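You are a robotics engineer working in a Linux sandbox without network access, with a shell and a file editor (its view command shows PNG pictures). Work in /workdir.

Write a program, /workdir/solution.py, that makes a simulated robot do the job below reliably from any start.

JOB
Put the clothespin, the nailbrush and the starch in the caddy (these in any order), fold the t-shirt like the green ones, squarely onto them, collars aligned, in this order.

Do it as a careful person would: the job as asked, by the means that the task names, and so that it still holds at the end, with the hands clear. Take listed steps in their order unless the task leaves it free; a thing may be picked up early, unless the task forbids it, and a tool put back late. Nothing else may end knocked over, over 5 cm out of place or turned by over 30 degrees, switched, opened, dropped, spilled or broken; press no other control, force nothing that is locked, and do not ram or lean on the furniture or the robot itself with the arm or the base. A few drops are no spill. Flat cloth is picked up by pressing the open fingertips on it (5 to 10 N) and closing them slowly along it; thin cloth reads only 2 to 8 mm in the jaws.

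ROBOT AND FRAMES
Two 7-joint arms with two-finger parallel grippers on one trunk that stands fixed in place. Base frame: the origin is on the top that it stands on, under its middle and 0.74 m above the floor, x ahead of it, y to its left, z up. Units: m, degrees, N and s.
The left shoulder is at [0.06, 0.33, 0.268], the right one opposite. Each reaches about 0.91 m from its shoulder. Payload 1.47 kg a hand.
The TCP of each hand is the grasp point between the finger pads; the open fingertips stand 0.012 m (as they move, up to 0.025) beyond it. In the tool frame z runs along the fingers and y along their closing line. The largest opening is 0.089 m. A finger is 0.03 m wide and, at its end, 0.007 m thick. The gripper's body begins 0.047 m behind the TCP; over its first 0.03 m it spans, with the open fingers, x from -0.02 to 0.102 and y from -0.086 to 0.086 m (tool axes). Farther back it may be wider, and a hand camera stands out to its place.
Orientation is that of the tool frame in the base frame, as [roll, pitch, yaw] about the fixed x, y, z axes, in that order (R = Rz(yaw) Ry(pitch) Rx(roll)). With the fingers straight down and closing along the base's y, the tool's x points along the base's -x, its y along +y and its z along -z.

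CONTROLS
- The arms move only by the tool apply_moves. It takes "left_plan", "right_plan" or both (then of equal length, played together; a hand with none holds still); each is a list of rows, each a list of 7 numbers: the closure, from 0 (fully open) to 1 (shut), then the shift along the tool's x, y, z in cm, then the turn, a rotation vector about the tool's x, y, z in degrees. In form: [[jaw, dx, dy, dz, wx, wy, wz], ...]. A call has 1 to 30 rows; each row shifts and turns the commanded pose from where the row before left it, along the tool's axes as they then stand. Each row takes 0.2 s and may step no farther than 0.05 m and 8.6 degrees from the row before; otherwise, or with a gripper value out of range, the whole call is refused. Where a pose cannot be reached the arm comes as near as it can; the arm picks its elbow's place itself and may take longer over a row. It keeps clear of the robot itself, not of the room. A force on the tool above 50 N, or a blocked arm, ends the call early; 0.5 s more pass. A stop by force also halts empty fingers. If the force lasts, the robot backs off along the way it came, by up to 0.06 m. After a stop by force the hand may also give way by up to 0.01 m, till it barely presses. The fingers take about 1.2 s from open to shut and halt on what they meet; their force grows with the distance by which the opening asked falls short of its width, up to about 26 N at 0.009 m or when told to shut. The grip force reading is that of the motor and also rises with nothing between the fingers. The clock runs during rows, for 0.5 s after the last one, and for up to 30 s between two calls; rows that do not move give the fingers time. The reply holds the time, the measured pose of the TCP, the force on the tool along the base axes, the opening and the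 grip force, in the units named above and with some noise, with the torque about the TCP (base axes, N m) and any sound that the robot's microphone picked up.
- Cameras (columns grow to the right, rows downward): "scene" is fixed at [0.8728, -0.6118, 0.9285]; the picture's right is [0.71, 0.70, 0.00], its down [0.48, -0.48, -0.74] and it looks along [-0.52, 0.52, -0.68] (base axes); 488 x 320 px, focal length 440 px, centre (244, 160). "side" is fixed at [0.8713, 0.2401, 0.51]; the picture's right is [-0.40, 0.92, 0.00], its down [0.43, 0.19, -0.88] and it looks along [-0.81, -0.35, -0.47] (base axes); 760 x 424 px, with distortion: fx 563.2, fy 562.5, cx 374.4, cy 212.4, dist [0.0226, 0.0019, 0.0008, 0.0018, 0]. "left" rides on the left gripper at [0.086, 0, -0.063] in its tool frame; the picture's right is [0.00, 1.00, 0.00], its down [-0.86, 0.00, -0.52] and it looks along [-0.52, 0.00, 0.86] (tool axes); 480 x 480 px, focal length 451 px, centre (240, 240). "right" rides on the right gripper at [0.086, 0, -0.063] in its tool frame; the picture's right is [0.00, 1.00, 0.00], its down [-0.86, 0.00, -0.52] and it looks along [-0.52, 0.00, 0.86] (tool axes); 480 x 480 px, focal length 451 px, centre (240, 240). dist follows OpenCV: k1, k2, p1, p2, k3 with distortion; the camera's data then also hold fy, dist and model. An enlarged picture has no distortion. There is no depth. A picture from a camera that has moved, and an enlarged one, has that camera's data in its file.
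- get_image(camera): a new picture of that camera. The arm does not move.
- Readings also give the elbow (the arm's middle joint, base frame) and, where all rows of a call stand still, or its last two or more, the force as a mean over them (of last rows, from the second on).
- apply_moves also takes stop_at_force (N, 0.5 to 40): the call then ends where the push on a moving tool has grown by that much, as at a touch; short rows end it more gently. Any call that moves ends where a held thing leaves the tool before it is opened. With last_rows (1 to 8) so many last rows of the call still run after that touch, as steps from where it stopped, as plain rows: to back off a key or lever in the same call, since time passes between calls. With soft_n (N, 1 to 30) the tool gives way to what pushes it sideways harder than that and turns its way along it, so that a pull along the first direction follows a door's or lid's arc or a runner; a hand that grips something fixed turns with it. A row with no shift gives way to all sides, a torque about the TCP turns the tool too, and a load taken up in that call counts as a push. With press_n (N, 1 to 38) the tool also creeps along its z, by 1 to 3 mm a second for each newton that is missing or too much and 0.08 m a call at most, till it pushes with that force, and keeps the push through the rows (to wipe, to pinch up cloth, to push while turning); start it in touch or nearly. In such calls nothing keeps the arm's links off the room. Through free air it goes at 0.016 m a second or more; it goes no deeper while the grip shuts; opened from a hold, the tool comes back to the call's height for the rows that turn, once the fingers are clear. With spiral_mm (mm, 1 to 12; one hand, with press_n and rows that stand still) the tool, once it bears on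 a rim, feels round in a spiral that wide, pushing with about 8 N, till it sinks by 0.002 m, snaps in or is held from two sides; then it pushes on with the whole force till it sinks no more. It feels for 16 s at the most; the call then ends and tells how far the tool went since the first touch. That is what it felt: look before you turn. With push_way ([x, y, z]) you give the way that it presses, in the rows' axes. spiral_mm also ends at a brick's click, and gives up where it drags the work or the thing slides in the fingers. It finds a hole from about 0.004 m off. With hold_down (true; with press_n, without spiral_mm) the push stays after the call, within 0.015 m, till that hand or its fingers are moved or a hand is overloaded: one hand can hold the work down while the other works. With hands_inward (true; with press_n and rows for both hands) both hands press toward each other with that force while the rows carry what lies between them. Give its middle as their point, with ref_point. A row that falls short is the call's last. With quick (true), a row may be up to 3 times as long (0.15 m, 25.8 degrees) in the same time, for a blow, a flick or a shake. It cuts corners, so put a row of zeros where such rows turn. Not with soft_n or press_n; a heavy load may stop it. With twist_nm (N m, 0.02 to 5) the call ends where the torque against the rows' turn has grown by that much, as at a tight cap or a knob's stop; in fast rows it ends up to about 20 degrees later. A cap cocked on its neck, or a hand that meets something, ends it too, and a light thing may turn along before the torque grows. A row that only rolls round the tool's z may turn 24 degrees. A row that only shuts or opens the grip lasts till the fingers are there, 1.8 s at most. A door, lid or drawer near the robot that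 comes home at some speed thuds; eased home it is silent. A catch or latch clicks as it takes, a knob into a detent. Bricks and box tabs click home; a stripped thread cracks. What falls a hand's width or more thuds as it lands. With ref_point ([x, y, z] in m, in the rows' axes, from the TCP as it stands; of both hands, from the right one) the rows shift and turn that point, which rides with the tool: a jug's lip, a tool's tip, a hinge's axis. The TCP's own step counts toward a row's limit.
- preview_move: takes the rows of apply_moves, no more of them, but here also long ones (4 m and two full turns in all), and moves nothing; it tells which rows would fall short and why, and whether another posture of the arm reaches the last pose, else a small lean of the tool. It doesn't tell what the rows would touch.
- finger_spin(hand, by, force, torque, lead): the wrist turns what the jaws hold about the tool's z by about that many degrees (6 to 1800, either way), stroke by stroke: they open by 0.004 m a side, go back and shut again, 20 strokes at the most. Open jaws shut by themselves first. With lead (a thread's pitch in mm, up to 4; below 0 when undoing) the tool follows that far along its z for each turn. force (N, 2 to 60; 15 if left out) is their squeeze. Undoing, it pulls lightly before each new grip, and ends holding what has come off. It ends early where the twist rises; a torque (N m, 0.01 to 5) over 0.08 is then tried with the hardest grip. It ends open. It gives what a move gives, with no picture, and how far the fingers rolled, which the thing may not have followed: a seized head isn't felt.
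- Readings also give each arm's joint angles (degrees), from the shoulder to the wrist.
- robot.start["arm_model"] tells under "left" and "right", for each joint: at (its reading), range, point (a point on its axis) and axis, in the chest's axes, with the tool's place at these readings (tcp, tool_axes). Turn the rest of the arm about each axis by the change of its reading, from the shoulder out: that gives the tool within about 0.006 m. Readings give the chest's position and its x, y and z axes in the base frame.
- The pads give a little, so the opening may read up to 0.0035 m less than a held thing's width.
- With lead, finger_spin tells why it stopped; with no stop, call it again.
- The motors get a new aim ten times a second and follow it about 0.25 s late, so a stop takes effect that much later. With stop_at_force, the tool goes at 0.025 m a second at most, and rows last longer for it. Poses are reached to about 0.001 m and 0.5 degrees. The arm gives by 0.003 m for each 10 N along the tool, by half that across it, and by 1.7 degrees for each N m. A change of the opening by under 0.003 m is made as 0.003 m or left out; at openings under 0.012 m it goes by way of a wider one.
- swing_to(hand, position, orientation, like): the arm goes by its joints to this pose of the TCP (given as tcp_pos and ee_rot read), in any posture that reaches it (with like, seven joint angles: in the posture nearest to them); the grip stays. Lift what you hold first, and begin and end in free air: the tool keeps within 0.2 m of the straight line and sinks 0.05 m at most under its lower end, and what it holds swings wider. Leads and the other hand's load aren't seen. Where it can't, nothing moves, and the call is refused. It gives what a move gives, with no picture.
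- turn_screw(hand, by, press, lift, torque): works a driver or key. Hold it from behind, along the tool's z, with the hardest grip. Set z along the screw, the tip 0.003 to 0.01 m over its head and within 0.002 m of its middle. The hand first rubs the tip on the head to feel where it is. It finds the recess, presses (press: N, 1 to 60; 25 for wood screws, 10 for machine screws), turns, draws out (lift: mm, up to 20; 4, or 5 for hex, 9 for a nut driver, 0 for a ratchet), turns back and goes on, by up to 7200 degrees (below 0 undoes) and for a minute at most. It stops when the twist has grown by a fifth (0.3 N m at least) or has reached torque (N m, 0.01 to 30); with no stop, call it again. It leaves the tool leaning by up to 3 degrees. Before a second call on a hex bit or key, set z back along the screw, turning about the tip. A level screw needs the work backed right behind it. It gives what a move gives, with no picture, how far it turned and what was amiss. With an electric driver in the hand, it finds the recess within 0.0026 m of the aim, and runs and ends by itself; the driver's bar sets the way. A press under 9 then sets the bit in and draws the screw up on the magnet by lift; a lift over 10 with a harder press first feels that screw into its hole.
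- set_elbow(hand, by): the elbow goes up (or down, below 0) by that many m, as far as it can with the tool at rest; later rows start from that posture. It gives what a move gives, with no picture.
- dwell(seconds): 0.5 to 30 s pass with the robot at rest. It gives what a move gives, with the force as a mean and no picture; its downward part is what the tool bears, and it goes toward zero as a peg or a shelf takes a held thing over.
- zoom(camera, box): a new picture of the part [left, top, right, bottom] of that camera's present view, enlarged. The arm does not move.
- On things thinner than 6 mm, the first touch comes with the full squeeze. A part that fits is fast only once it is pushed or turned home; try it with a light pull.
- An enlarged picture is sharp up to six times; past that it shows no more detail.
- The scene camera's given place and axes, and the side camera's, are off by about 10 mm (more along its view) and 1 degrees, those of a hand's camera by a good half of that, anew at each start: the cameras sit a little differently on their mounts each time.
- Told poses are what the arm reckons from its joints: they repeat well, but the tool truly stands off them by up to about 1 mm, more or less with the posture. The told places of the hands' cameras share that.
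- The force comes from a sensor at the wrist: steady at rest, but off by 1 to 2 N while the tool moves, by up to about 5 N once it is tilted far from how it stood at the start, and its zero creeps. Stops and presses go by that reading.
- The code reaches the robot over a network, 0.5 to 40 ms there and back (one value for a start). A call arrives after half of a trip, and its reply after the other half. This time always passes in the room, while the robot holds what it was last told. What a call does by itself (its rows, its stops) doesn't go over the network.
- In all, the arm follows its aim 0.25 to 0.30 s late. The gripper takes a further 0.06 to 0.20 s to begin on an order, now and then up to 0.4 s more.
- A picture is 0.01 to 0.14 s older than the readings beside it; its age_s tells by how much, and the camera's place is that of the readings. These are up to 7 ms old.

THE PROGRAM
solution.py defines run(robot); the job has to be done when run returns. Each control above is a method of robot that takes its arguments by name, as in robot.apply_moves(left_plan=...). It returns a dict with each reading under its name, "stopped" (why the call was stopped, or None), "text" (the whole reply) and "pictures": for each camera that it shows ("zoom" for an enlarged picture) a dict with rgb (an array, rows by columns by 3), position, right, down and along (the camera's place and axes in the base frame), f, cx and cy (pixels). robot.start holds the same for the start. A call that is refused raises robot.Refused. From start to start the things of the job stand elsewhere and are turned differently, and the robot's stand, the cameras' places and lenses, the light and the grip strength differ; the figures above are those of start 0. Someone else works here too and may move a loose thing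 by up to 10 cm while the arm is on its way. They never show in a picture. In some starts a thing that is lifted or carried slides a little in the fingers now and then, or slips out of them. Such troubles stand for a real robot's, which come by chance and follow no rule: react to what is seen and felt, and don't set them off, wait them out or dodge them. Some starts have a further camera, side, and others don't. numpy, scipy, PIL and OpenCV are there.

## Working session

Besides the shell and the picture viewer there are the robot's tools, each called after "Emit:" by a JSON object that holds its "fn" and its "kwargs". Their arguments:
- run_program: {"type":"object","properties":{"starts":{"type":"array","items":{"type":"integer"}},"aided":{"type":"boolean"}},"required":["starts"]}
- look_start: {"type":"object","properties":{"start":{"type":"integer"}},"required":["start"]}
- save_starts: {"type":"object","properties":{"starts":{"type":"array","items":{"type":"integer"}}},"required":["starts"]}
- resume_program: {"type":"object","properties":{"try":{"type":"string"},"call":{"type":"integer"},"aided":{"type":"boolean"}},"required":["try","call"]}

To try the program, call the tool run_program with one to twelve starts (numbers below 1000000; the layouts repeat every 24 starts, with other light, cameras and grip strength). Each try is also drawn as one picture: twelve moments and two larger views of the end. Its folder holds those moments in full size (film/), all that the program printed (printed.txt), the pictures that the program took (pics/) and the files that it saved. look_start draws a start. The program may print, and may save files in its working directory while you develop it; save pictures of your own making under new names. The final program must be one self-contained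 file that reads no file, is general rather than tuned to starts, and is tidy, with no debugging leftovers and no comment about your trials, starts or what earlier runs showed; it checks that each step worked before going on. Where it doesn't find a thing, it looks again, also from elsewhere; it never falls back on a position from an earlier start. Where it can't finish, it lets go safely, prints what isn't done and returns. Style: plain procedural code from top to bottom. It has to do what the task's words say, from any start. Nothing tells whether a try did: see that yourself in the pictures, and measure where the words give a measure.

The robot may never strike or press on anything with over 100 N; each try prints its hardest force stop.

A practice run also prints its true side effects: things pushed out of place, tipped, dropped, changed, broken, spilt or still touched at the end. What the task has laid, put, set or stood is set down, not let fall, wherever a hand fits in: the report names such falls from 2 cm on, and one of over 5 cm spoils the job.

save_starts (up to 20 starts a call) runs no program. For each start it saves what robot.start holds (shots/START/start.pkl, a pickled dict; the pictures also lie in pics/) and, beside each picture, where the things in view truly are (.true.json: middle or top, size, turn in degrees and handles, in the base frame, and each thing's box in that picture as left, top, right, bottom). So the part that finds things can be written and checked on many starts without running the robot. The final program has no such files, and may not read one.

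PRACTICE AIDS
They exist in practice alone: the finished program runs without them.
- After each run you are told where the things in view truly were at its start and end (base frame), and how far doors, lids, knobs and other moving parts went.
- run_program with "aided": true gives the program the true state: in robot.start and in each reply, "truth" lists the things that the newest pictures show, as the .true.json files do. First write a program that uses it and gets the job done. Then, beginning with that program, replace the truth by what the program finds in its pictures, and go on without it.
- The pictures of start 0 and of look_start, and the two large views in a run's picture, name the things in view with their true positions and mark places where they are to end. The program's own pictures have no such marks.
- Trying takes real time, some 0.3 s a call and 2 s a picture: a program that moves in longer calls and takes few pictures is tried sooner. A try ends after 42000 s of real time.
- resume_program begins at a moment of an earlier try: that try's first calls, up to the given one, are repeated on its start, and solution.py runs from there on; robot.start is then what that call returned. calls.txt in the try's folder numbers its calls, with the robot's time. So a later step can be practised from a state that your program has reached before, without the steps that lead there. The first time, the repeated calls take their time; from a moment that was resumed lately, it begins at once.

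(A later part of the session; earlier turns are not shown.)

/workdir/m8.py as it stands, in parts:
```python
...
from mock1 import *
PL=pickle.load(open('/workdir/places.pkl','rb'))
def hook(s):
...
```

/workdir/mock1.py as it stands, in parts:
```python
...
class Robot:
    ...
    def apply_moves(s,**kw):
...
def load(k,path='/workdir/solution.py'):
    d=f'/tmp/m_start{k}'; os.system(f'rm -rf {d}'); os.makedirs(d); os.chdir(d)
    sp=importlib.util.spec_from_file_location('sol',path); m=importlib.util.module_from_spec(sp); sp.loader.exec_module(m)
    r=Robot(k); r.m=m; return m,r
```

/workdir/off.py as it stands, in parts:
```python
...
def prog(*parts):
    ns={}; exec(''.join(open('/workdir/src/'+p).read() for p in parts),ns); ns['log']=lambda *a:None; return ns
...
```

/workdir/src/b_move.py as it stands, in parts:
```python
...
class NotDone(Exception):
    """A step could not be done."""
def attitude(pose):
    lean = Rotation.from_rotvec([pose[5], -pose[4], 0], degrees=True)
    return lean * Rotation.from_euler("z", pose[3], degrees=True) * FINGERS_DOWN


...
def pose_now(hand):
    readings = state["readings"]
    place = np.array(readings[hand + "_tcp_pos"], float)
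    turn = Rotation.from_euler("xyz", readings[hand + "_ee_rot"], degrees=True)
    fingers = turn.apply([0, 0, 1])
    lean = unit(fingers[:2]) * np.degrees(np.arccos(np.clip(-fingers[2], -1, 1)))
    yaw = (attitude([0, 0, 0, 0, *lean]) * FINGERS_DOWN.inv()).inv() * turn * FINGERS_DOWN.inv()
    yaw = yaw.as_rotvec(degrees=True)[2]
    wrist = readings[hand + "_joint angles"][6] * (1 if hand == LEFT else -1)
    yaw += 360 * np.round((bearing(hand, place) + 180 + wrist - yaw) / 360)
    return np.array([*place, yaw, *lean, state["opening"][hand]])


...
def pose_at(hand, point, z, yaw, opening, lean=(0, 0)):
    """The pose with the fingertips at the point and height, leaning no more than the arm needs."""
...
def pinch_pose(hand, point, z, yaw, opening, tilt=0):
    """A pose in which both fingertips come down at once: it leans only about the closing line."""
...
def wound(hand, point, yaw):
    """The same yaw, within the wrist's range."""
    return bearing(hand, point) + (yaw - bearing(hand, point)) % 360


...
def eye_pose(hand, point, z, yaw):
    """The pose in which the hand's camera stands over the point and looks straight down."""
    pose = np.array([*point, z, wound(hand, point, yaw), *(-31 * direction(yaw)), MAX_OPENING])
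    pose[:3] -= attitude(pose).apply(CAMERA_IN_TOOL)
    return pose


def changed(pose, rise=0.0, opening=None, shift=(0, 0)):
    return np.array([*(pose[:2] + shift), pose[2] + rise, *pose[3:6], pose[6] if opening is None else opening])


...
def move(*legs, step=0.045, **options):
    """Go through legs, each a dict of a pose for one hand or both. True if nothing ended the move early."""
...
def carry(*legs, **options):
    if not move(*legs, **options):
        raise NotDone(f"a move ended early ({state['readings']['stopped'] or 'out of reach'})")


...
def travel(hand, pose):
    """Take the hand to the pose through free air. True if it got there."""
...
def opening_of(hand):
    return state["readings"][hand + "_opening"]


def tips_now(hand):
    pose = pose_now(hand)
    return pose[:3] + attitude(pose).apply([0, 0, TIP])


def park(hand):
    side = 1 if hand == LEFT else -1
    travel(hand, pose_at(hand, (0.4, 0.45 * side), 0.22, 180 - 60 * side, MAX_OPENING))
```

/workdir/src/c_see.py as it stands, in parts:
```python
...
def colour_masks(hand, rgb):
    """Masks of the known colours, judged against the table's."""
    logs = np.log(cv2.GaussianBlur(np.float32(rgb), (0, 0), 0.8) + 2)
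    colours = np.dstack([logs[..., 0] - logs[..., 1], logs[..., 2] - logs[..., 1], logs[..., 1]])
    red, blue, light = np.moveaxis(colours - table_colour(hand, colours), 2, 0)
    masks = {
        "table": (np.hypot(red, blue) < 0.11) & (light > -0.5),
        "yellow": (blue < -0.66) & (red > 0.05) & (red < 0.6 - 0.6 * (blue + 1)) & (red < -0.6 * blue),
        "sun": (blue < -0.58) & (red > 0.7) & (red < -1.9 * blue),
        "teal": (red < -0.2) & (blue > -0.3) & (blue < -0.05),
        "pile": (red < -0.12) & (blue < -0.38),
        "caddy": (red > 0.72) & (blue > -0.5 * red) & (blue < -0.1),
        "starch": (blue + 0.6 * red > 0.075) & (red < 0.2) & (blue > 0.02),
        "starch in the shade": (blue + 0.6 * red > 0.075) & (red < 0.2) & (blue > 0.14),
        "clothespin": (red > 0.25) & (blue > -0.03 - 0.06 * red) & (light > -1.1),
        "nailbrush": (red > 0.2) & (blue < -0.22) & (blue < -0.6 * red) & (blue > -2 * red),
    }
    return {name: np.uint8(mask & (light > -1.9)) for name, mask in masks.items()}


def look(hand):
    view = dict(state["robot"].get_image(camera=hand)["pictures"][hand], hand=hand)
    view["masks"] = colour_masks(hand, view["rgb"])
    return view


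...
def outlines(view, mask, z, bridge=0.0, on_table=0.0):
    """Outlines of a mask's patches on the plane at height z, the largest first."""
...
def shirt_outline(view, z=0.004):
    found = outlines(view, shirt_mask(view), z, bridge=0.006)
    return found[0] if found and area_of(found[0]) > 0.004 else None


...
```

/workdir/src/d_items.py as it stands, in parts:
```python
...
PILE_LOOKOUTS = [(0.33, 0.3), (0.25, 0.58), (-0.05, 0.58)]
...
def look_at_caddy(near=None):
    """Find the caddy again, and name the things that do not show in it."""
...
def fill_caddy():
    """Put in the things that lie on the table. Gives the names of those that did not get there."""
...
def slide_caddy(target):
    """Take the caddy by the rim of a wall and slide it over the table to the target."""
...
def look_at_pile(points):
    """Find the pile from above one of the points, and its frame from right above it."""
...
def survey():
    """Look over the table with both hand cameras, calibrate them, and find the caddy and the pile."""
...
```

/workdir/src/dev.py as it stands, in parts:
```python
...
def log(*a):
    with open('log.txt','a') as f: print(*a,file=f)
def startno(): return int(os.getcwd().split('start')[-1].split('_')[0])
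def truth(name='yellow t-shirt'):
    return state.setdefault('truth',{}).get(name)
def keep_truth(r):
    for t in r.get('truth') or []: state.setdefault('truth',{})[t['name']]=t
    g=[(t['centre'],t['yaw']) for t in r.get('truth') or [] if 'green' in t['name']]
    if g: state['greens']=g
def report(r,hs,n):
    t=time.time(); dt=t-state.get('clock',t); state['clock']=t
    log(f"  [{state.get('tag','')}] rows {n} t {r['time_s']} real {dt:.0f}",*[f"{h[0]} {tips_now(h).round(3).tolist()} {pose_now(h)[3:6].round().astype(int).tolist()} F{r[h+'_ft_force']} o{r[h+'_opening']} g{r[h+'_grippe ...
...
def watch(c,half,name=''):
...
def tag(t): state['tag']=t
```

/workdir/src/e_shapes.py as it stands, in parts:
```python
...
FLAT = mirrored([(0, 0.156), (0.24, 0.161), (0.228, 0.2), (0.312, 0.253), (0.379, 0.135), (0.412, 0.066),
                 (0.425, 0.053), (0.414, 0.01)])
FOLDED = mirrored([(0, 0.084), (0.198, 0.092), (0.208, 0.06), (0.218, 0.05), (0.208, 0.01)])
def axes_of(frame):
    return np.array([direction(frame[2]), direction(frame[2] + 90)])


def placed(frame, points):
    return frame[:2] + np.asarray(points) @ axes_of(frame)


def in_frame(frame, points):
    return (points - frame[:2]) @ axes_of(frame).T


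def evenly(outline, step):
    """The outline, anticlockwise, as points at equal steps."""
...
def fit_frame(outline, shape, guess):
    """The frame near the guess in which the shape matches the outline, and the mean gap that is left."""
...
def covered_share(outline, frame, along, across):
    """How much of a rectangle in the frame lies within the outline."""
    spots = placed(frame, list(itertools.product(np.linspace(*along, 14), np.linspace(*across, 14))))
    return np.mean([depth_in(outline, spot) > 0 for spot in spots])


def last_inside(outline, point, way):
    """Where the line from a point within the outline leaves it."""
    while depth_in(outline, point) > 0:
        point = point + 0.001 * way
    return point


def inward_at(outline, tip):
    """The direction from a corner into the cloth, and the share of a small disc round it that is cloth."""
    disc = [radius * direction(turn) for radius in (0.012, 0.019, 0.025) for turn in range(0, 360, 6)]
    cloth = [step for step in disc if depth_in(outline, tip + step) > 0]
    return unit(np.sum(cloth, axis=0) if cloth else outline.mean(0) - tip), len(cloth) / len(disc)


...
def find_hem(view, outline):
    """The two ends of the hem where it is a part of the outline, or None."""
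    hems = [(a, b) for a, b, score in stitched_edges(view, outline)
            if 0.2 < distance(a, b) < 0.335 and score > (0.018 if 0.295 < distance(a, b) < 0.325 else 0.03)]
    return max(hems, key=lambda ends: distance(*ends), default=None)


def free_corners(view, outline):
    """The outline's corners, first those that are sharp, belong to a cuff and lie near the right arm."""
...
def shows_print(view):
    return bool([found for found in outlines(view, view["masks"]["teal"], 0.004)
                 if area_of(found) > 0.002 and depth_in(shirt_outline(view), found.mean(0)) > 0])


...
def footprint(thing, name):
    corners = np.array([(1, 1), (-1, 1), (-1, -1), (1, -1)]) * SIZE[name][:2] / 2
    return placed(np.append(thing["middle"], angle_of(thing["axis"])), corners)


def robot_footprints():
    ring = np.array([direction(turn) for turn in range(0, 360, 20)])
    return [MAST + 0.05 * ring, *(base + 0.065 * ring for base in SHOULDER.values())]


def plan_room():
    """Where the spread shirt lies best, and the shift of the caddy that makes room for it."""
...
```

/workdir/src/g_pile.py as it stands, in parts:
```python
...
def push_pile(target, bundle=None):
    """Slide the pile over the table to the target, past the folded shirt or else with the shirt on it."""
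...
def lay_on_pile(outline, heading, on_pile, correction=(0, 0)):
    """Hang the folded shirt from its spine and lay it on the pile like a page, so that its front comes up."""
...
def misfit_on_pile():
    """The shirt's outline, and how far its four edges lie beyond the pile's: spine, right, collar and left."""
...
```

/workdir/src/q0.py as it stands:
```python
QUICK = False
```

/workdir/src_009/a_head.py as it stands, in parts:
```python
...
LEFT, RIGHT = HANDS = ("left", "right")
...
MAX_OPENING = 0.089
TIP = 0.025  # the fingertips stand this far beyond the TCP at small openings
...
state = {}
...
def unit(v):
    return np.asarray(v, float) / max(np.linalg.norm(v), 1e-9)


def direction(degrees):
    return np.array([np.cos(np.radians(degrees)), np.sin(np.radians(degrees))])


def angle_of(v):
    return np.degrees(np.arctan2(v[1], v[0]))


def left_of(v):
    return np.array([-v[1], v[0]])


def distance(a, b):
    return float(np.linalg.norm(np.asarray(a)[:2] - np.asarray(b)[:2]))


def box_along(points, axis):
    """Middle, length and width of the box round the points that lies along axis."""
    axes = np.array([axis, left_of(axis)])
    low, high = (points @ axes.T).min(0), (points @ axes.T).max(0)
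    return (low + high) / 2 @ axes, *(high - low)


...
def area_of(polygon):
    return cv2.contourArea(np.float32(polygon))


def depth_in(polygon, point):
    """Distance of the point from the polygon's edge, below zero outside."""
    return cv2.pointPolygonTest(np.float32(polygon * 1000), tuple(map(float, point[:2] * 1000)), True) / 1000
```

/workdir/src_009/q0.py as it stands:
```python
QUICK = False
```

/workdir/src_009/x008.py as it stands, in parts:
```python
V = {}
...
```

View /workdir/view/b.png

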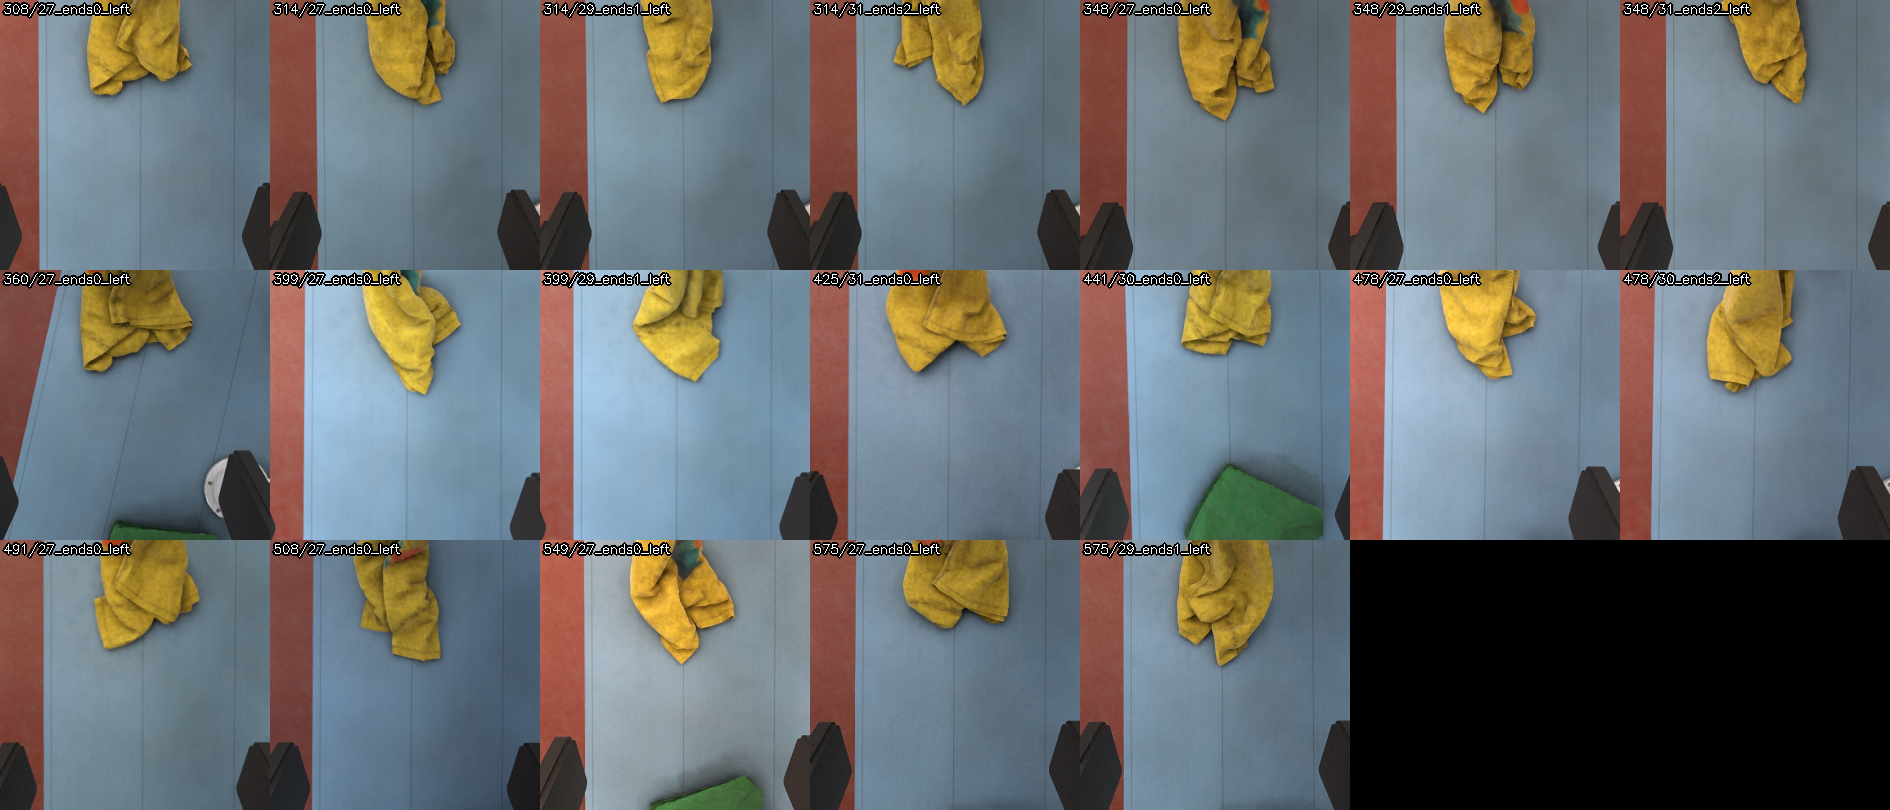

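```bash
cd /workdir && cat > src/f_cloth.py <<'E'
# ---------------------------------------------------------------- handling cloth

JAWS = 0.034  # the opening for a pinch
INSET = 0.014  # a pinch's middle lies this far inside the cloth's edge


def holding(hand):
    return state["opening"][hand] == 0 and opening_of(hand) > 0.0005


def clear_of_things(point):
    """True where the fingers have room beside the caddy, the pile and the robot."""
    obstacles = [footprint(state["caddy"], "caddy"), footprint(state["pile"], "pile"), *robot_footprints()]
    return all(depth_in(obstacle, point) < -0.03 for obstacle in obstacles)


def pinch(poses, force=6):
    """Come down on the cloth from above, press the open fingertips on it and close them."""
    tips = [pose[:3] + attitude(pose).apply([0, 0, TIP]) for pose in poses.values()]
    if not all(tip[2] > 0.045 or clear_of_things(tip) for tip in tips):
        raise NotDone("there is no room for the fingers")
    for hand in sorted(HANDS, key=lambda hand: hand in poses):
        if hand in poses:
            travel(hand, changed(poses[hand], 0.11))
        elif not holding(hand):
            park(hand)
    carry(poses)
    plans = {hand + "_plan": [[1 - pose[6] / MAX_OPENING] + [0] * 6] * 2 + [[1] + [0] * 6] for hand, pose in poses.items()}
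    state["readings"] = state["robot"].apply_moves(**plans, press_n=force)
    state["opening"].update({hand: 0 for hand in poses})
    report(state["readings"], list(poses), 3)  # DEV
    if not all(map(holding, poses)):
        release(poses)
        raise NotDone("a pinch missed the cloth")


def release(hands, shift=(0, 0)):
    """Open the fingers a little and draw them back out of the cloth."""
    opened = {hand: changed(pose_now(hand), opening=max(0.026, opening_of(hand) + 0.018)) for hand in hands}
    back = {hand: changed(pose, 0.03, shift=shift - 0.03 * attitude(pose).apply([0, 0, 1])[:2])
            for hand, pose in opened.items()}
    move(opened, back, {hand: changed(pose, 0.08) for hand, pose in back.items()})


def put_down():
    """After a mishap: lower what cloth the hands hold onto the working place, and let go."""
    hands = [hand for hand in HANDS if holding(hand)]
    for hand in HANDS:
        if hand not in hands:
            move({hand: changed(pose_now(hand), 0.06, max(0.026, state["opening"][hand]))})
            park(hand)
    if hands and max(tips_now(hand)[2] for hand in hands) > 0.04:
        middle = np.mean([tips_now(hand)[:2] for hand in hands], axis=0)
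        shift = placed(state["work"], (0.22, 0)) - middle
        move({hand: changed(pose_now(hand), 0.4 - tips_now(hand)[2], shift=shift) for hand in hands})
        move({hand: changed(pose_now(hand), 0.06 - tips_now(hand)[2], shift=(-0.06, 0)) for hand in hands})
    if hands:
        release(hands)


def abreast(frame, along, z, span, lean=0):
    """Poses of both shut hands side by side across a frame, their cameras turned inward."""
    apart = np.clip(250 * (0.25 - span), 0, 20)
    return {hand: pose_at(hand, placed(frame, (along, side * span / 2)), z, frame[2] + 180 - 90 * side, 0,
                          (lean, -side * apart) @ axes_of(frame))
            for hand, side in zip(HANDS, (1, -1))}


def tension():
    pull = np.subtract(state["readings"]["right_ft_force"], state["readings"]["left_ft_force"])
    return pull @ unit(tips_now(LEFT) - tips_now(RIGHT)) / 2


def stretch(frame, along, z, span, most):
    """Part the hands until the cloth between them is taut. Gives the span at which it just is."""
    slack = tension()
    while span < most:
        span = min(span + 0.03, most)
        carry(abreast(frame, along, z, span))
        if tension() > slack + 0.9:
            return span - 0.015
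    return span


def overview():
    """A view from high above the working place, and the shirt's outline in it."""
    work = state["work"]
    if tips_now(LEFT)[0] > tips_now(RIGHT)[0] + 0.1:
        travel(LEFT, changed(pose_now(LEFT), shift=(0, max(0, 0.25 - tips_now(LEFT)[1]))))
    park(RIGHT)
    for across in (0.03, 0.3, -0.1):
        travel(LEFT, eye_pose(LEFT, placed(work, (0.24, across)), 0.66, work[2] + 90))
        view = look(LEFT)
        t = truth(); log("truth", t and (t["own_corners"], t["neck"], t["lies_open"], t["top_z"]))  # DEV
        if shirt_outline(view) is not None:
            return view, shirt_outline(view)
    raise NotDone("the t-shirt is not to be seen")


# ---------------------------------------------------------------- spreading the shirt

def trailing_cuff(view, low, way):
    """Where to pinch the end of a hanging shirt that trails on the table: the cuff lies on the print's side."""
    outline, across = shirt_outline(view), -left_of(way)
    if outline is None or ((outline - low) @ way).max() < 0.03:
        raise NotDone("no end of the shirt trails on the table")
    tail, bias = evenly(outline, 0.002), 0.6
    marks = [patch for colour in ("teal", "sun") for patch in outlines(view, view["masks"][colour], 0.004)
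             if depth_in(outline, patch.mean(0)) > -0.005]
    if marks:
        mark = np.average([patch.mean(0) for patch in marks], axis=0, weights=list(map(area_of, marks)))
        sides = (tail - mark)[np.abs((tail - mark) @ way) < 0.006] @ across
        bias = -1.3 if sides.min() + sides.max() > 0.02 else bias
    tail = tail[(tail - low) @ way > 0.8 * min(0.1, ((tail - low) @ way).max())]
    tip = tail[np.argmax(tail @ (way + bias * across))]
    t = truth(); log("tail", tip.round(3), bias, t and t["own_corners"])  # DEV
    return tip + 0.016 * inward_at(outline, tip)[0]


def lay_by_ends(outline, corner):
    """Hang the shirt by a corner, take its other end too, stretch it and lay it down: that bares the hem."""
    work, inward = state["work"], inward_at(outline, corner)[0]
    point = corner + 0.016 * inward
    pinch({RIGHT: pinch_pose(RIGHT, point, 0.01, wound(RIGHT, point, angle_of(-inward)), JAWS)})
    top, middle, low = placed(work, [(0.26, 0.13), (0.255, 0.05), (0.245, -0.13)])
    way, yaw = unit(top - low), work[2] + 270
    carry({RIGHT: changed(pose_now(RIGHT), 0.15)}, {RIGHT: pose_at(RIGHT, top, 0.54, yaw, 0)}, step=0.1)
    carry({RIGHT: pose_at(RIGHT, middle, 0.43, yaw, 0)},
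          {RIGHT: pose_at(RIGHT, low, 0.24, yaw, 0, 15 * way), LEFT: eye_pose(LEFT, top - 0.04 * way, 0.5, work[2] + 90)})
    point = trailing_cuff(look(LEFT), low, way)
    short = max(0, 0.17 - distance(point, low))
    carry({RIGHT: pose_at(RIGHT, low - short * way, 0.24 - short, yaw, 0, 25 * way)})
    pinch({LEFT: pinch_pose(LEFT, point, 0.008, angle_of(point - low + 0.1 * way), JAWS)})
    carry({LEFT: changed(pose_now(LEFT), 0.12, shift=0.04 * way)}, abreast(work, 0.39, 0.38, 0.31), step=0.08)
    span = stretch(work, 0.39, 0.38, 0.31, 0.5)
    log("span", span)  # DEV
    carry(*(abreast(work, along, z, min(span, most)) for along, z, most in
            ((0.33, 0.29, 0.5), (0.19, 0.17, 0.37), (0.08, 0.07, 0.32), (0.035, 0.016, 0.28))))
    release(HANDS)


def lay_by_hem(start, end):
    """Hang the shirt by the hem's corners and draw it onto the table toward the robot, the collar trailing."""
    work, along = state["work"], unit(end - start)
    ends = [start + 0.018 * along + 0.012 * left_of(along), end - 0.018 * along + 0.012 * left_of(along)]
    right, left = sorted(ends, key=lambda point: in_frame(work, point)[1])
    span = distance(left, right)
    taken = np.append((left + right) / 2, (angle_of(left - right) + 90 - work[2]) % 360 - 180 + work[2])
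    apart = np.clip(250 * (0.25 - span), 0, 20)
    pinch({LEFT: pinch_pose(LEFT, left, 0.006, taken[2] + 90, JAWS, -apart),
           RIGHT: pinch_pose(RIGHT, right, 0.006, taken[2] + 270, JAWS, -apart)})
    hung = np.append(placed(work, (V["far"], 0)), work[2])
    carry(*(abreast(taken + (hung - taken) * share, 0, z, span)
            for share, z in ((0, 0.08), (0.25, 0.24), (0.6, 0.4), (1, 0.46))), step=0.07)
    if span < 0.262:
        span = stretch(hung, 0, 0.46, span, 0.278)
    carry(*(abreast(work, along, z, span, lean) for along, z, lean in
            ((V["far"] - 0.05, 0.37, 0), (V["far"] / 2 + 0.06, 0.22, 0), (0.15, 0.08, 5), (0.06, 0.03, 10), (0.02, 0.014, 10))))
    release(HANDS, -0.012 * direction(work[2]))


def flat_frame(outline):
    """The shirt's frame if its body lies spread out at the working place, else None, and whether its sleeves do."""
    frame, gap = fit_frame(outline, FLAT, state["work"])
    body = covered_share(outline, frame, (0.035, 0.35), (-0.135, 0.135))
    collar = covered_share(outline, frame, (0.35, 0.39), (-0.07, 0.07))
    shoulders = min(covered_share(outline, frame, (0.28, 0.345), (0.11 * side, 0.165 * side)) for side in (1, -1))
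    log("flat", frame.round(3), "work", state["work"].round(3), "gap", round(gap, 4), "body", body, "collar", collar, "shoulders", shoulders)  # DEV
    near = distance(frame, state["work"]) < 0.06 and abs(frame[2] - state["work"][2]) < 15
    return frame if near and body > 0.92 and collar > 0.7 else None, body > 0.97 and shoulders > 0.9


def spread_shirt():
    """Lay the shirt out flat and face down at the working place. Gives its frame and outline."""
    last, hem_lays = None, 0
    for attempt in range(12):
        tag(f"o{attempt}")  # DEV
        view, outline = overview()
        frame, sleeves_out = flat_frame(outline)
        face_up = frame is not None and shows_print(view)
        if frame is not None and not face_up and (sleeves_out or hem_lays >= 2):
            return frame, outline
        if time.time() - state["t0"] > V["limit"]: raise SystemExit  # DEV
        hem = find_hem(view, outline) if attempt and hem_lays < 2 and not face_up else None
        if hem is None and frame is not None and not face_up:
            hem = [last_inside(outline, placed(frame, (0.06, 0.13 * side)), direction(frame[2] + 180 - 25 * side))
                   for side in (1, -1)]
        try:
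            if hem is not None:
                tag(f"hem{attempt}")  # DEV
                hem_lays += 1
                lay_by_hem(*hem)
            else:
                tag(f"ends{attempt}")  # DEV
                hem_lays = 0
                corners = [placed(frame, FLAT[13])] if face_up else []
                corners = [min(outline, key=lambda point: distance(point, corner)) for corner in corners]
                corners += [corner for corner in free_corners(view, outline) if clear_of_things(corner)]
                last = next(corner for corner in corners if last is None or distance(corner, last) > 0.01)
                lay_by_ends(outline, last)
                last = None
        except NotDone as mishap:
            log("NOTDONE", mishap)  # DEV
            put_down()
    raise NotDone("the t-shirt does not come to lie flat")


# ---------------------------------------------------------------- folding

def fold_over(hands, crease, way, end_height, turns=(0, 0)):
    """Carry the pinched points on arcs across the crease, which runs through a point at right angles to the way."""
    taken = {hand: (tips_now(hand)[:2], pose_now(hand)) for hand in hands}
    legs = []
    for share in np.linspace(0, 1, 8)[1:]:
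        legs.append({})
        for (hand, (point, pose)), turn in zip(taken.items(), turns):
            radius = (crease - point) @ way
            z = 0.008 + (end_height - 0.008) * share + 0.72 * radius * np.sin(np.pi * share)
            lean = pose[4:6] - share * (25 + pose[4:6] @ way) * way
            legs[-1][hand] = pose_at(hand, point + radius * (1 - np.cos(np.pi * share)) * way, z,
                                     pose[3] + turn * share, 0, lean)
    carry(*legs)
    release(hands)


def fold_side(outline, frame, side):
    """Fold a side of the face-down shirt in, with its sleeve. Gives the outline that it then has."""
    far, near = HANDS[::side]
    outward = side * direction(frame[2] + 90)
    for attempt in range(4):
        sleeve = outline[in_frame(frame, outline)[:, 0] > 0.22]
        points = {near: last_inside(outline, placed(frame, (0.05, 0)), outward) - INSET * outward,
                  far: sleeve[np.argmax(sleeve @ outward)] - 0.017 * outward}
        log("side", side, {h: in_frame(frame, p).round(3).tolist() for h, p in points.items()})  # DEV
        points = {hand: point for hand, point in points.items() if (point - frame[:2]) @ outward > 0.103}
        if not points:
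            return outline
        try:
            pinch({hand: pinch_pose(hand, point, 0.006, frame[2] + 180, JAWS) for hand, point in points.items()})
            fold_over(list(points), frame[:2] + V["crease"] * outward, -outward, 0.016)
        except NotDone as mishap:
            log("NOTDONE", mishap)  # DEV
            release(HANDS)
        outline = overview()[1]
    raise NotDone("a side of the t-shirt does not stay folded in")


def refit(outline, frame, sides):
    """The shirt's frame once these sides of it are folded in."""
    shape = evenly(FLAT, 0.005)
    shape[:, 1] = shape[:, 1].clip(-0.091 if -1 in sides else -1, 0.091)
    frame, gap = fit_frame(outline, shape, frame)
    local = in_frame(frame, evenly(outline, 0.002))  # DEV
    bins = [local[np.abs(local[:, 0] - s) < 0.02, 1] for s in np.arange(0.03, 0.4, 0.04)]  # DEV
    log("refit", frame.round(3), round(gap, 4), "s", local[:, 0].min().round(3), local[:, 0].max().round(3), [(int(b.min() * 1000), int(b.max() * 1000)) for b in bins if len(b)])  # DEV
    if covered_share(outline, frame, (0.04, 0.37), (-0.07, 0.07)) < 0.95:
        raise NotDone("the t-shirt has slipped out of shape")
    return frame


def fold_across(outline, frame):
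    """Fold the hem's end of the strip over toward the collar. Gives the outline that it then has."""
    for attempt in range(3):
        local, poses = in_frame(frame, outline), {}
        for hand, side in zip(HANDS, (1, -1)):
            outward = direction(frame[2] + 135 * side)
            corner = outline[np.argmax(outline @ outward)]
            poses[hand] = pinch_pose(hand, corner - 0.019 * outward, 0.008, frame[2] + 180 + 52 * side, JAWS, 12)
            log("corner", in_frame(frame, corner).round(3))  # DEV
        try:
            pinch(poses)
            fold_over(HANDS, placed(frame, (local[:, 0].max() - V["cross"], 0)), direction(frame[2]), 0.022, (35, -35))
        except NotDone as mishap:
            log("NOTDONE", mishap)  # DEV
            release(HANDS)
        outline = shirt_outline(overview()[0], 0.01)
        _, length, width = box_along(outline, direction(frame[2]))
        log("bundle", round(length, 3), round(width, 3), round(area_of(outline) / length / width, 3))  # DEV
        if length < 0.38:
            break
    if not (0.195 < length < 0.25 and 0.16 < width < 0.215 and area_of(outline) > 0.8 * length * width):
        raise NotDone("the folded t-shirt is not of the pile's size")
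    return outline


def fold_shirt():
    """Spread and fold the shirt at the working place. Gives its outline and the direction of its collar."""
    for attempt in range(3):
        frame, outline = spread_shirt()
        try:
            for sides in ((1,), (1, -1)):
                tag(f"side{len(sides)}")  # DEV
                outline = fold_side(outline, frame, sides[-1])
                frame = refit(outline, frame, sides)
            tag("cross")  # DEV
            return fold_across(outline, frame), frame[2]
        except NotDone as mishap:
            log("NOTDONE", mishap)  # DEV
    raise NotDone("the t-shirt does not fold neatly")


E
python3 -c "
from off import *
ns=prog('a_head.py','b_move.py','c_see.py','e_shapes.py'); print(list(enumerate(ns['FLAT'].tolist())))"
```

```text
[(0, [0.0, -0.156]), (1, [0.24, -0.161]), (2, [0.228, -0.2]), (3, [0.312, -0.253]), (4, [0.379, -0.135]), (5, [0.412, -0.066]), (6, [0.425, -0.053]), (7, [0.414, -0.01]), (8, [0.414, 0.01]), (9, [0.425, 0.053]), (10, [0.412, 0.066]), (11, [0.379, 0.135]), (12, [0.312, 0.253]), (13, [0.228, 0.2]), (14, [0.24, 0.161]), (15, [0.0, 0.156])]
```

```bash
cd /workdir && cat > src/x010.py <<'E'
def dock_for(bundle):
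    """Where both hands reach the pile: next to the folded shirt, on its left."""
    pile = state["pile"]
    return np.array([0.37, bundle[:, 1].max() + 0.065 + (footprint(pile, "pile") - pile["middle"])[:, 1].max()])
def run(robot):
    state.update(robot=robot, readings=robot.start, opening={h: MAX_OPENING for h in HANDS}, mount={h: np.zeros(6) for h in HANDS}, greys={h: np.zeros((0, 3)) for h in HANDS}); keep_truth(robot.start)
    k = startno() // 24 % 12; state["t0"] = time.time()
    V.update(far=(0.54, 0.57)[k // 6], crease=0.099, cross=0.245, limit=4500, force=8, tilt=(20, 35)[k // 2 % 2], over=(0.005, 0.02)[k % 3 == 2])
    V.update([dict(inset=0.02, jaws=0.06, gather=0.048), dict(inset=0.013, jaws=0.046, gather=0.035)][k % 2])
    log(k, V)
    try:
        tag("survey"); survey()
        tag("items")
        if QUICK: look_at_caddy()
        else: log("failed", fill_caddy(), look_at_caddy())
        tag("room"); state["work"], shift = plan_room(); home = state["caddy"]["middle"]; log("room", state["work"].round(3), shift.round(3), home.round(3), truth("caddy"))
        if QUICK:
            park(RIGHT); outline = placed(state["work"], FOLDED + (0.205, 0)); heap = overview()[1]; log("heap", heap.min(0), heap.max(0))
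            look_at_pile([state["pile"]["middle"], *PILE_LOOKOUTS]); rest = state["pile"]["middle"]; dock = dock_for(outline)
            dock[1] = max(dock[1], heap[:, 1].max() + 0.14) if MOCK == 0 else dock[1]
            bundle = evenly(cv2.convexHull(np.float32(heap))[:, 0], 0.02) if not MOCK else footprint(dict(middle=outline.mean(0), axis=direction(state["work"][2])), "pile")
            tag("dock"); push_pile(dock, bundle); watch([*dock, 0.03], 0.2); tag("home"); push_pile(rest, bundle); log("rest", rest, state["pile"]["middle"]); park(LEFT); return
        slide_caddy(home + shift)
        outline, heading = fold_shirt(); watch([*outline.mean(0), 0.02], 0.17)
        tag("dock"); look_at_pile([state["pile"]["middle"], *PILE_LOOKOUTS]); rest = state["pile"]["middle"]
        push_pile(dock_for(outline), footprint(dict(middle=box_along(outline, direction(heading))[0], axis=direction(heading)), "pile"))
        tag("lay"); lay_on_pile(outline, heading, False); outline, beyond = misfit_on_pile()
        error = (beyond[2:] - beyond[:2]) / 2
        if np.abs(error).max() > 0.012 and time.time() - state["t0"] < 7000:
            try: tag("relay"); lay_on_pile(outline, state["pile"]["frame"][2] % 360 - 180, True, -error)
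            except NotDone as e: log("NOTDONE", e); release(HANDS); park(RIGHT)
            misfit_on_pile()
        tag("home"); push_pile(rest); misfit_on_pile()
        tag("back"); park(LEFT); slide_caddy(home); park(RIGHT)
    except (Exception, SystemExit):
        log(traceback.format_exc())
MOCK = 0
E
cat > b.sh <<'E'
#!/bin/bash
cd /workdir; ./build.sh solution.py a_head.py b_move.py c_see.py e_shapes.py d_items.py f_cloth.py g_pile.py dev.py "$@"; python3 -c "import ast;ast.parse(open('/workdir/solution.py').read())"
E
cat > m10.py <<'E'
import sys; sys.path.insert(0,'/workdir')
from mock1 import *
PL=pickle.load(open('/workdir/places.pkl','rb'))
def hook(s):
    m=s.m; tag=m.state['tag']; W=m.state.get('work')
    def put(P,z=0.005): s.scene['yellow']=(np.array(P),z)
    s.T=[dict(name='yellow t-shirt',centre=[0,0,0],own_corners=[],neck=[0,0,0],lies_open=0,top_z=0)]
    if tag in('room','back') and 'work' in m.state and s.__dict__.get('slid')!=tag:
        s.slid=tag; s.scene['caddy']=(s.scene['caddy'][0]+s.shift*(1 if tag=='room' else -1),.042)
        for k in('starch','nailbrush','clothespin'): s.scene.pop(k,None)
    if tag=='ends0': put(m.placed(W,[(0.2,-0.1),(0.29,-0.1),(0.3,0.0),(0.26,0.07),(0.22,0.02)]))
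    if tag=='o1': put(m.placed(W,[(0.03,-0.14),(0.03,0.14),(0.2,0.17),(0.335,0.155),(0.325,-0.155),(0.2,-0.17)]))
    if tag in('o2',): put(m.placed(W+[0.005,0,2],m.FLAT))
    if tag=='side1': put(m.placed(W+[0.005,0,2],np.minimum(m.FLAT,(1,.092))))
    if tag=='side2': put(m.placed(W+[0.005,0,2],np.clip(m.FLAT,(-1,-.092),(1,.092))))
    if tag=='cross': put(m.placed(W+[0.005,0,2],np.clip(m.FLAT,(0.205,-.092),(1,.092))))
    if tag in('lay','relay','home') and not m.QUICK: put(s.scene['pile'][0]+(0.015*(tag=='lay'),0),0.05)
Robot.set_elbow=lambda s,hand,by:dict(s.r,pictures={})
def swing(s,hand,position,orientation,like):
    s.r[hand+'_joint angles']=like; return dict(s.r,pictures={})
Robot.swing_to=swing
for k in map(int,sys.argv[1:]):
    m,r=load(k); r.n=k; r.hook=hook; m.calibrate=lambda v:0; P=PL[k%24]; m.MOCK=1
    m.table_outline=lambda v:np.array(P['table'],float); r.edge=P['table'][:,0].max()
    r.scene['pile']=(m.placed(P['pf'],m.FOLDED),.036)
    m.find_hem=lambda v,o:tuple(m.placed(m.state['work'],[(0.325,-0.155),(0.335,0.155)]))
    m.fill_caddy=lambda:[]
    pr=m.plan_room
    def room():
        f,r.shift=pr(); return f,r.shift
    m.plan_room=room
    bp=m.best_push
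    def push(*a):
        p,sh=bp(*a); r.scene['pile']=(r.scene['pile'][0]+sh,.036); return p,sh
    m.best_push=push
    print(k,flush=True); m.run(r); sys.stdout.flush(); os.system("grep -A22 Traceback log.txt | tail -8; grep -E 'NOTDONE|^push|^room|^rest' log.txt | cut -c1-60 | tr '\n' '|'; echo")
E
./b.sh q0.py x010.py && time python3 m10.py 0 1 2 3 4 5 6 7 9 10 11 12 14 15 16 17 20 21 22 23 2>&1 | cut -c1-330
```

```text
0
Traceback (most recent call last):
  File "/workdir/m10.py", line 36, in <module>
    print(k,flush=True); m.run(r); sys.stdout.flush(); os.system("grep -A22 Traceback log.txt | tail -8; grep -E 'NOTDONE|^push|^room|^rest' log.txt | cut -c1-60 | tr '\n' '|'; echo")
                         ~~~~~^^^
  File "/workdir/solution.py", line 1257, in run
    V.update(far=(0.54, 0.57)[k // 6], crease=0.099, cross=0.245, limit=4500, force=8, tilt=(20, 35)[k // 2 % 2], over=(0.005, 0.02)[k % 3 == 2])
    ^
NameError: name 'V' is not defined
real	0m0.669s
user	0m0.633s
sys	0m0.054s
```

```bash
cd /workdir && echo "V = {}" >> src/dev.py && ./b.sh q0.py x010.py && time python3 m10.py 0 1 2 3 4 5 6 7 9 10 11 12 14 15 16 17 20 21 22 23 2>&1 | cut -c1-330
```

```text
0
  WARN side1 arms base grip (np.float64(0.03), ([0.31, 0.34, 0.14], [0.09, 0.18, 0.14]))
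Traceback (most recent call last):
  File "/workdir/solution.py", line 1276, in run
    push_pile(dock_for(outline), footprint(dict(middle=box_along(outline, direction(heading))[0], axis=direction(heading)), "pile"))
    ~~~~~~~~~^^^^^^^^^^^^^^^^^^^^^^^^^^^^^^^^^^^^^^^^^^^^^^^^^^^^^^^^^^^^^^^^^^^^^^^^^^^^^^^^^^^^^^^^^^^^^^^^^^^^^^^^^^^^^^^^^^^^^^^
  File "/workdir/solution.py", line 1171, in push_pile
    raise NotDone("the pile does not slide to its place")
sol.NotDone: the pile does not slide to its place

room [ 0.078  0.027 14.562] [ 0.04 -0.08] [ 0.185 -0.185] No|push 180 -16 0.07|push 90 16 0.14|push 270 -16 0.045|push 90 16 0.04|push 270 0 0.015|push 270 -8 0.01|
1
  WARN lay J7 left (170, array([0.38, 0.14, 0.28]))
  WARN lay J7 right (-170, array([0.51, 0.26, 0.28]))
  WARN lay arms hand wrist (np.float64(-0.07), ([0.41, 0.17, 0.28], [0.5, 0.27, 0.28]))
  WARN lay arms wrist fore (np.float64(-0.081), ([0.29, 0.22, 0.08], [0.3, 0.37, 0.08]))
  WARN lay arms wrist wrist (np.float64(-0.09), ([0.28, 0.22, 0.19], [0.3, 0.23, 0.2]))
room [0.082 0.005 2.582] [ 0.039 -0.158] [ 0.185 -0.185] Non|push 270 16 0.175|NOTDONE the left hand does not reach [0.28 0.23]|push 90 16 0.17|
2
room [0.101 0.011 0.504] [-0.01  -0.187] [ 0.235 -0.135] Non|push 180 -16 0.3|push 90 -16 0.15|push 270 16 0.285|push 0 16 0.17|
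3
  WARN dock elbow left (array([-0.16,  0.36,  0.46]), array([0.28, 0.21, 0.31]))
  WARN lay arms grip cam (np.float64(0.01), ([0.24, 0.25, 0.28], [0.29, 0.11, 0.28]))
  WARN lay D right (np.float64(0.636), array([0.47, 0.17, 0.19]))
  WARN relay arms grip cam (np.float64(0.005), ([0.23, 0.25, 0.28], [0.27, 0.11, 0.28]))
  WARN relay D right (np.float64(0.64), array([0.45, 0.17, 0.19]))
room [  0.079  -0.023 -12.079] [-0.  0.] [ 0.185 -0.485] Non|push 90 0 0.07|push 180 0 0.04|push 270 16 0.075|
4
room [0.096 0.013 0.577] [-0.011 -0.182] [ 0.235 -0.135] Non|push 180 -16 0.25|push 90 -16 0.1|push 270 16 0.215|push 0 16 0.155|
5
room [0.101 0.011 0.445] [-0.01  -0.188] [ 0.235 -0.135] Non|push 90 16 0.295|push 270 16 0.29|
6
  WARN dock elbow left (array([-0.15,  0.38,  0.47]), array([0.19, 0.28, 0.16]))
  WARN dock D left (np.float64(0.11), array([0.22, 0.27, 0.03]))
room [0.105 0.007 0.508] [-0.011 -0.181] [ 0.235 -0.135] Non|push 90 16 0.37|push 180 0 0.03|push 270 16 0.375|push 0 0 0.025|
7
room [0.104 0.012 0.655] [-0.012 -0.169] [ 0.235 -0.135] Non|push 90 8 0.215|push 270 8 0.215|
9
Traceback (most recent call last):
  File "/workdir/solution.py", line 1276, in run
    push_pile(dock_for(outline), footprint(dict(middle=box_along(outline, direction(heading))[0], axis=direction(heading)), "pile"))
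    ~~~~~~~~~^^^^^^^^^^^^^^^^^^^^^^^^^^^^^^^^^^^^^^^^^^^^^^^^^^^^^^^^^^^^^^^^^^^^^^^^^^^^^^^^^^^^^^^^^^^^^^^^^^^^^^^^^^^^^^^^^^^^^^^
  File "/workdir/solution.py", line 1171, in push_pile
    raise NotDone("the pile does not slide to its place")
sol.NotDone: the pile does not slide to its place

room [ 0.098 -0.026 -1.421] [-0.012 -0.059] [ 0.235 -0.335] |push 90 16 0.045|push 270 -16 0.04|push 90 0 0.015|push 90 8 0.01|push 270 0 0.005|push 270 -8 0.01|
10
room [0.091 0.013 0.603] [-0.011 -0.183] [ 0.235 -0.135] Non|push 90 -8 0.245|push 270 -8 0.245|
11
                   ~~~~~~~~~^^^^^^^^^^^^^^^^^^^^^^^^^
  File "/workdir/m10.py", line 34, in push
    p,sh=bp(*a); r.scene['pile']=(r.scene['pile'][0]+sh,.036); return p,sh
         ~~^^^^
  File "/workdir/solution.py", line 1152, in best_push
    raise NotDone("there is no way to push the pile")
sol.NotDone: there is no way to push the pile

room [0.098 0.024 0.633] [-0.122 -0.062] [ 0.337 -0.231] Non|push 90 16 0.23|
12
Traceback (most recent call last):
  File "/workdir/solution.py", line 1276, in run
    push_pile(dock_for(outline), footprint(dict(middle=box_along(outline, direction(heading))[0], axis=direction(heading)), "pile"))
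    ~~~~~~~~~^^^^^^^^^^^^^^^^^^^^^^^^^^^^^^^^^^^^^^^^^^^^^^^^^^^^^^^^^^^^^^^^^^^^^^^^^^^^^^^^^^^^^^^^^^^^^^^^^^^^^^^^^^^^^^^^^^^^^^^
  File "/workdir/solution.py", line 1171, in push_pile
    raise NotDone("the pile does not slide to its place")
sol.NotDone: the pile does not slide to its place

room [0.11  0.001 0.134] [-0.011 -0.113] [ 0.235 -0.235] Non|push 90 16 0.29|push 270 0 0.015|push 270 -8 0.01|push 90 0 0.005|push 90 8 0.01|push 270 0 0.005|
14
room [0.098 0.01  0.484] [-0.01  -0.188] [ 0.235 -0.135] Non|push 180 -16 0.28|push 90 -16 0.155|push 270 16 0.275|push 0 16 0.155|
15
  WARN lay D right (np.float64(0.633), array([0.46, 0.21, 0.19]))
room [0.152 0.016 0.272] [-0.037 -0.195] [ 0.348 -0.127] Non|push 90 -16 0.24|push 270 -16 0.24|
16
  WARN lay arms grip cam (np.float64(0.028), ([0.27, 0.33, 0.28], [0.33, 0.2, 0.28]))
room [0.08  0.018 9.862] [ 0.039 -0.102] [ 0.185 -0.185] Non|push 90 -16 0.23|push 270 -16 0.23|
17
  WARN room elbow right (array([-0.14, -0.34,  0.49]), array([ 0.29, -0.27,  0.24]))
  WARN relay arms fore wrist (np.float64(0.03), ([0.29, 0.46, 0.28], [0.22, 0.32, 0.28]))
Traceback (most recent call last):
  File "/workdir/solution.py", line 1283, in run
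    tag("home"); push_pile(rest); misfit_on_pile()
                 ~~~~~~~~~^^^^^^
  File "/workdir/solution.py", line 1171, in push_pile
    raise NotDone("the pile does not slide to its place")
sol.NotDone: the pile does not slide to its place

room [0.101 0.034 0.682] [-0.078 -0.171] [ 0.294 -0.116] Non|push 180 -16 0.225|push 90 -8 0.05|push 0 -16 0.23|push 180 0 0.01|push 180 8 0.005|push 0 -8 0.005|push 180 8 0.005|push 0 -8 0.005|
20
  WARN dock elbow left (array([-0.15,  0.37,  0.47]), array([0.19, 0.33, 0.16]))
  WARN dock D left (np.float64(0.111), array([0.22, 0.33, 0.03]))
room [0.146 0.001 0.039] [-0.06  -0.116] [ 0.285 -0.185] Non|push 90 16 0.29|push 180 16 0.025|push 270 16 0.29|push 0 8 0.025|
21
  WARN lay D right (np.float64(0.633), array([0.46, 0.22, 0.19]))
room [0.151 0.001 0.037] [-0.055 -0.116] [ 0.285 -0.185] Non|push 90 0 0.155|push 270 0 0.15|
22
  WARN lay arms grip cam (np.float64(0.022), ([0.23, 0.32, 0.28], [0.28, 0.18, 0.28]))
  WARN lay D right (np.float64(0.632), array([0.45, 0.24, 0.19]))
  WARN relay D right (np.float64(0.633), array([0.48, 0.26, 0.2 ]))
  WARN relay arms grip cam (np.float64(0.019), ([0.22, 0.32, 0.27], [0.26, 0.18, 0.28]))
room [0.101 0.002 0.279] [-0.061 -0.16 ] [ 0.285 -0.185] Non|push 90 0 0.24|push 270 0 0.235|
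23
room [0.102 0.002 0.224] [-0.061 -0.16 ] [ 0.285 -0.185] Non|push 90 16 0.255|push 270 16 0.25|
real	1m15.274s
user	1m11.422s
sys	0m3.757s
```

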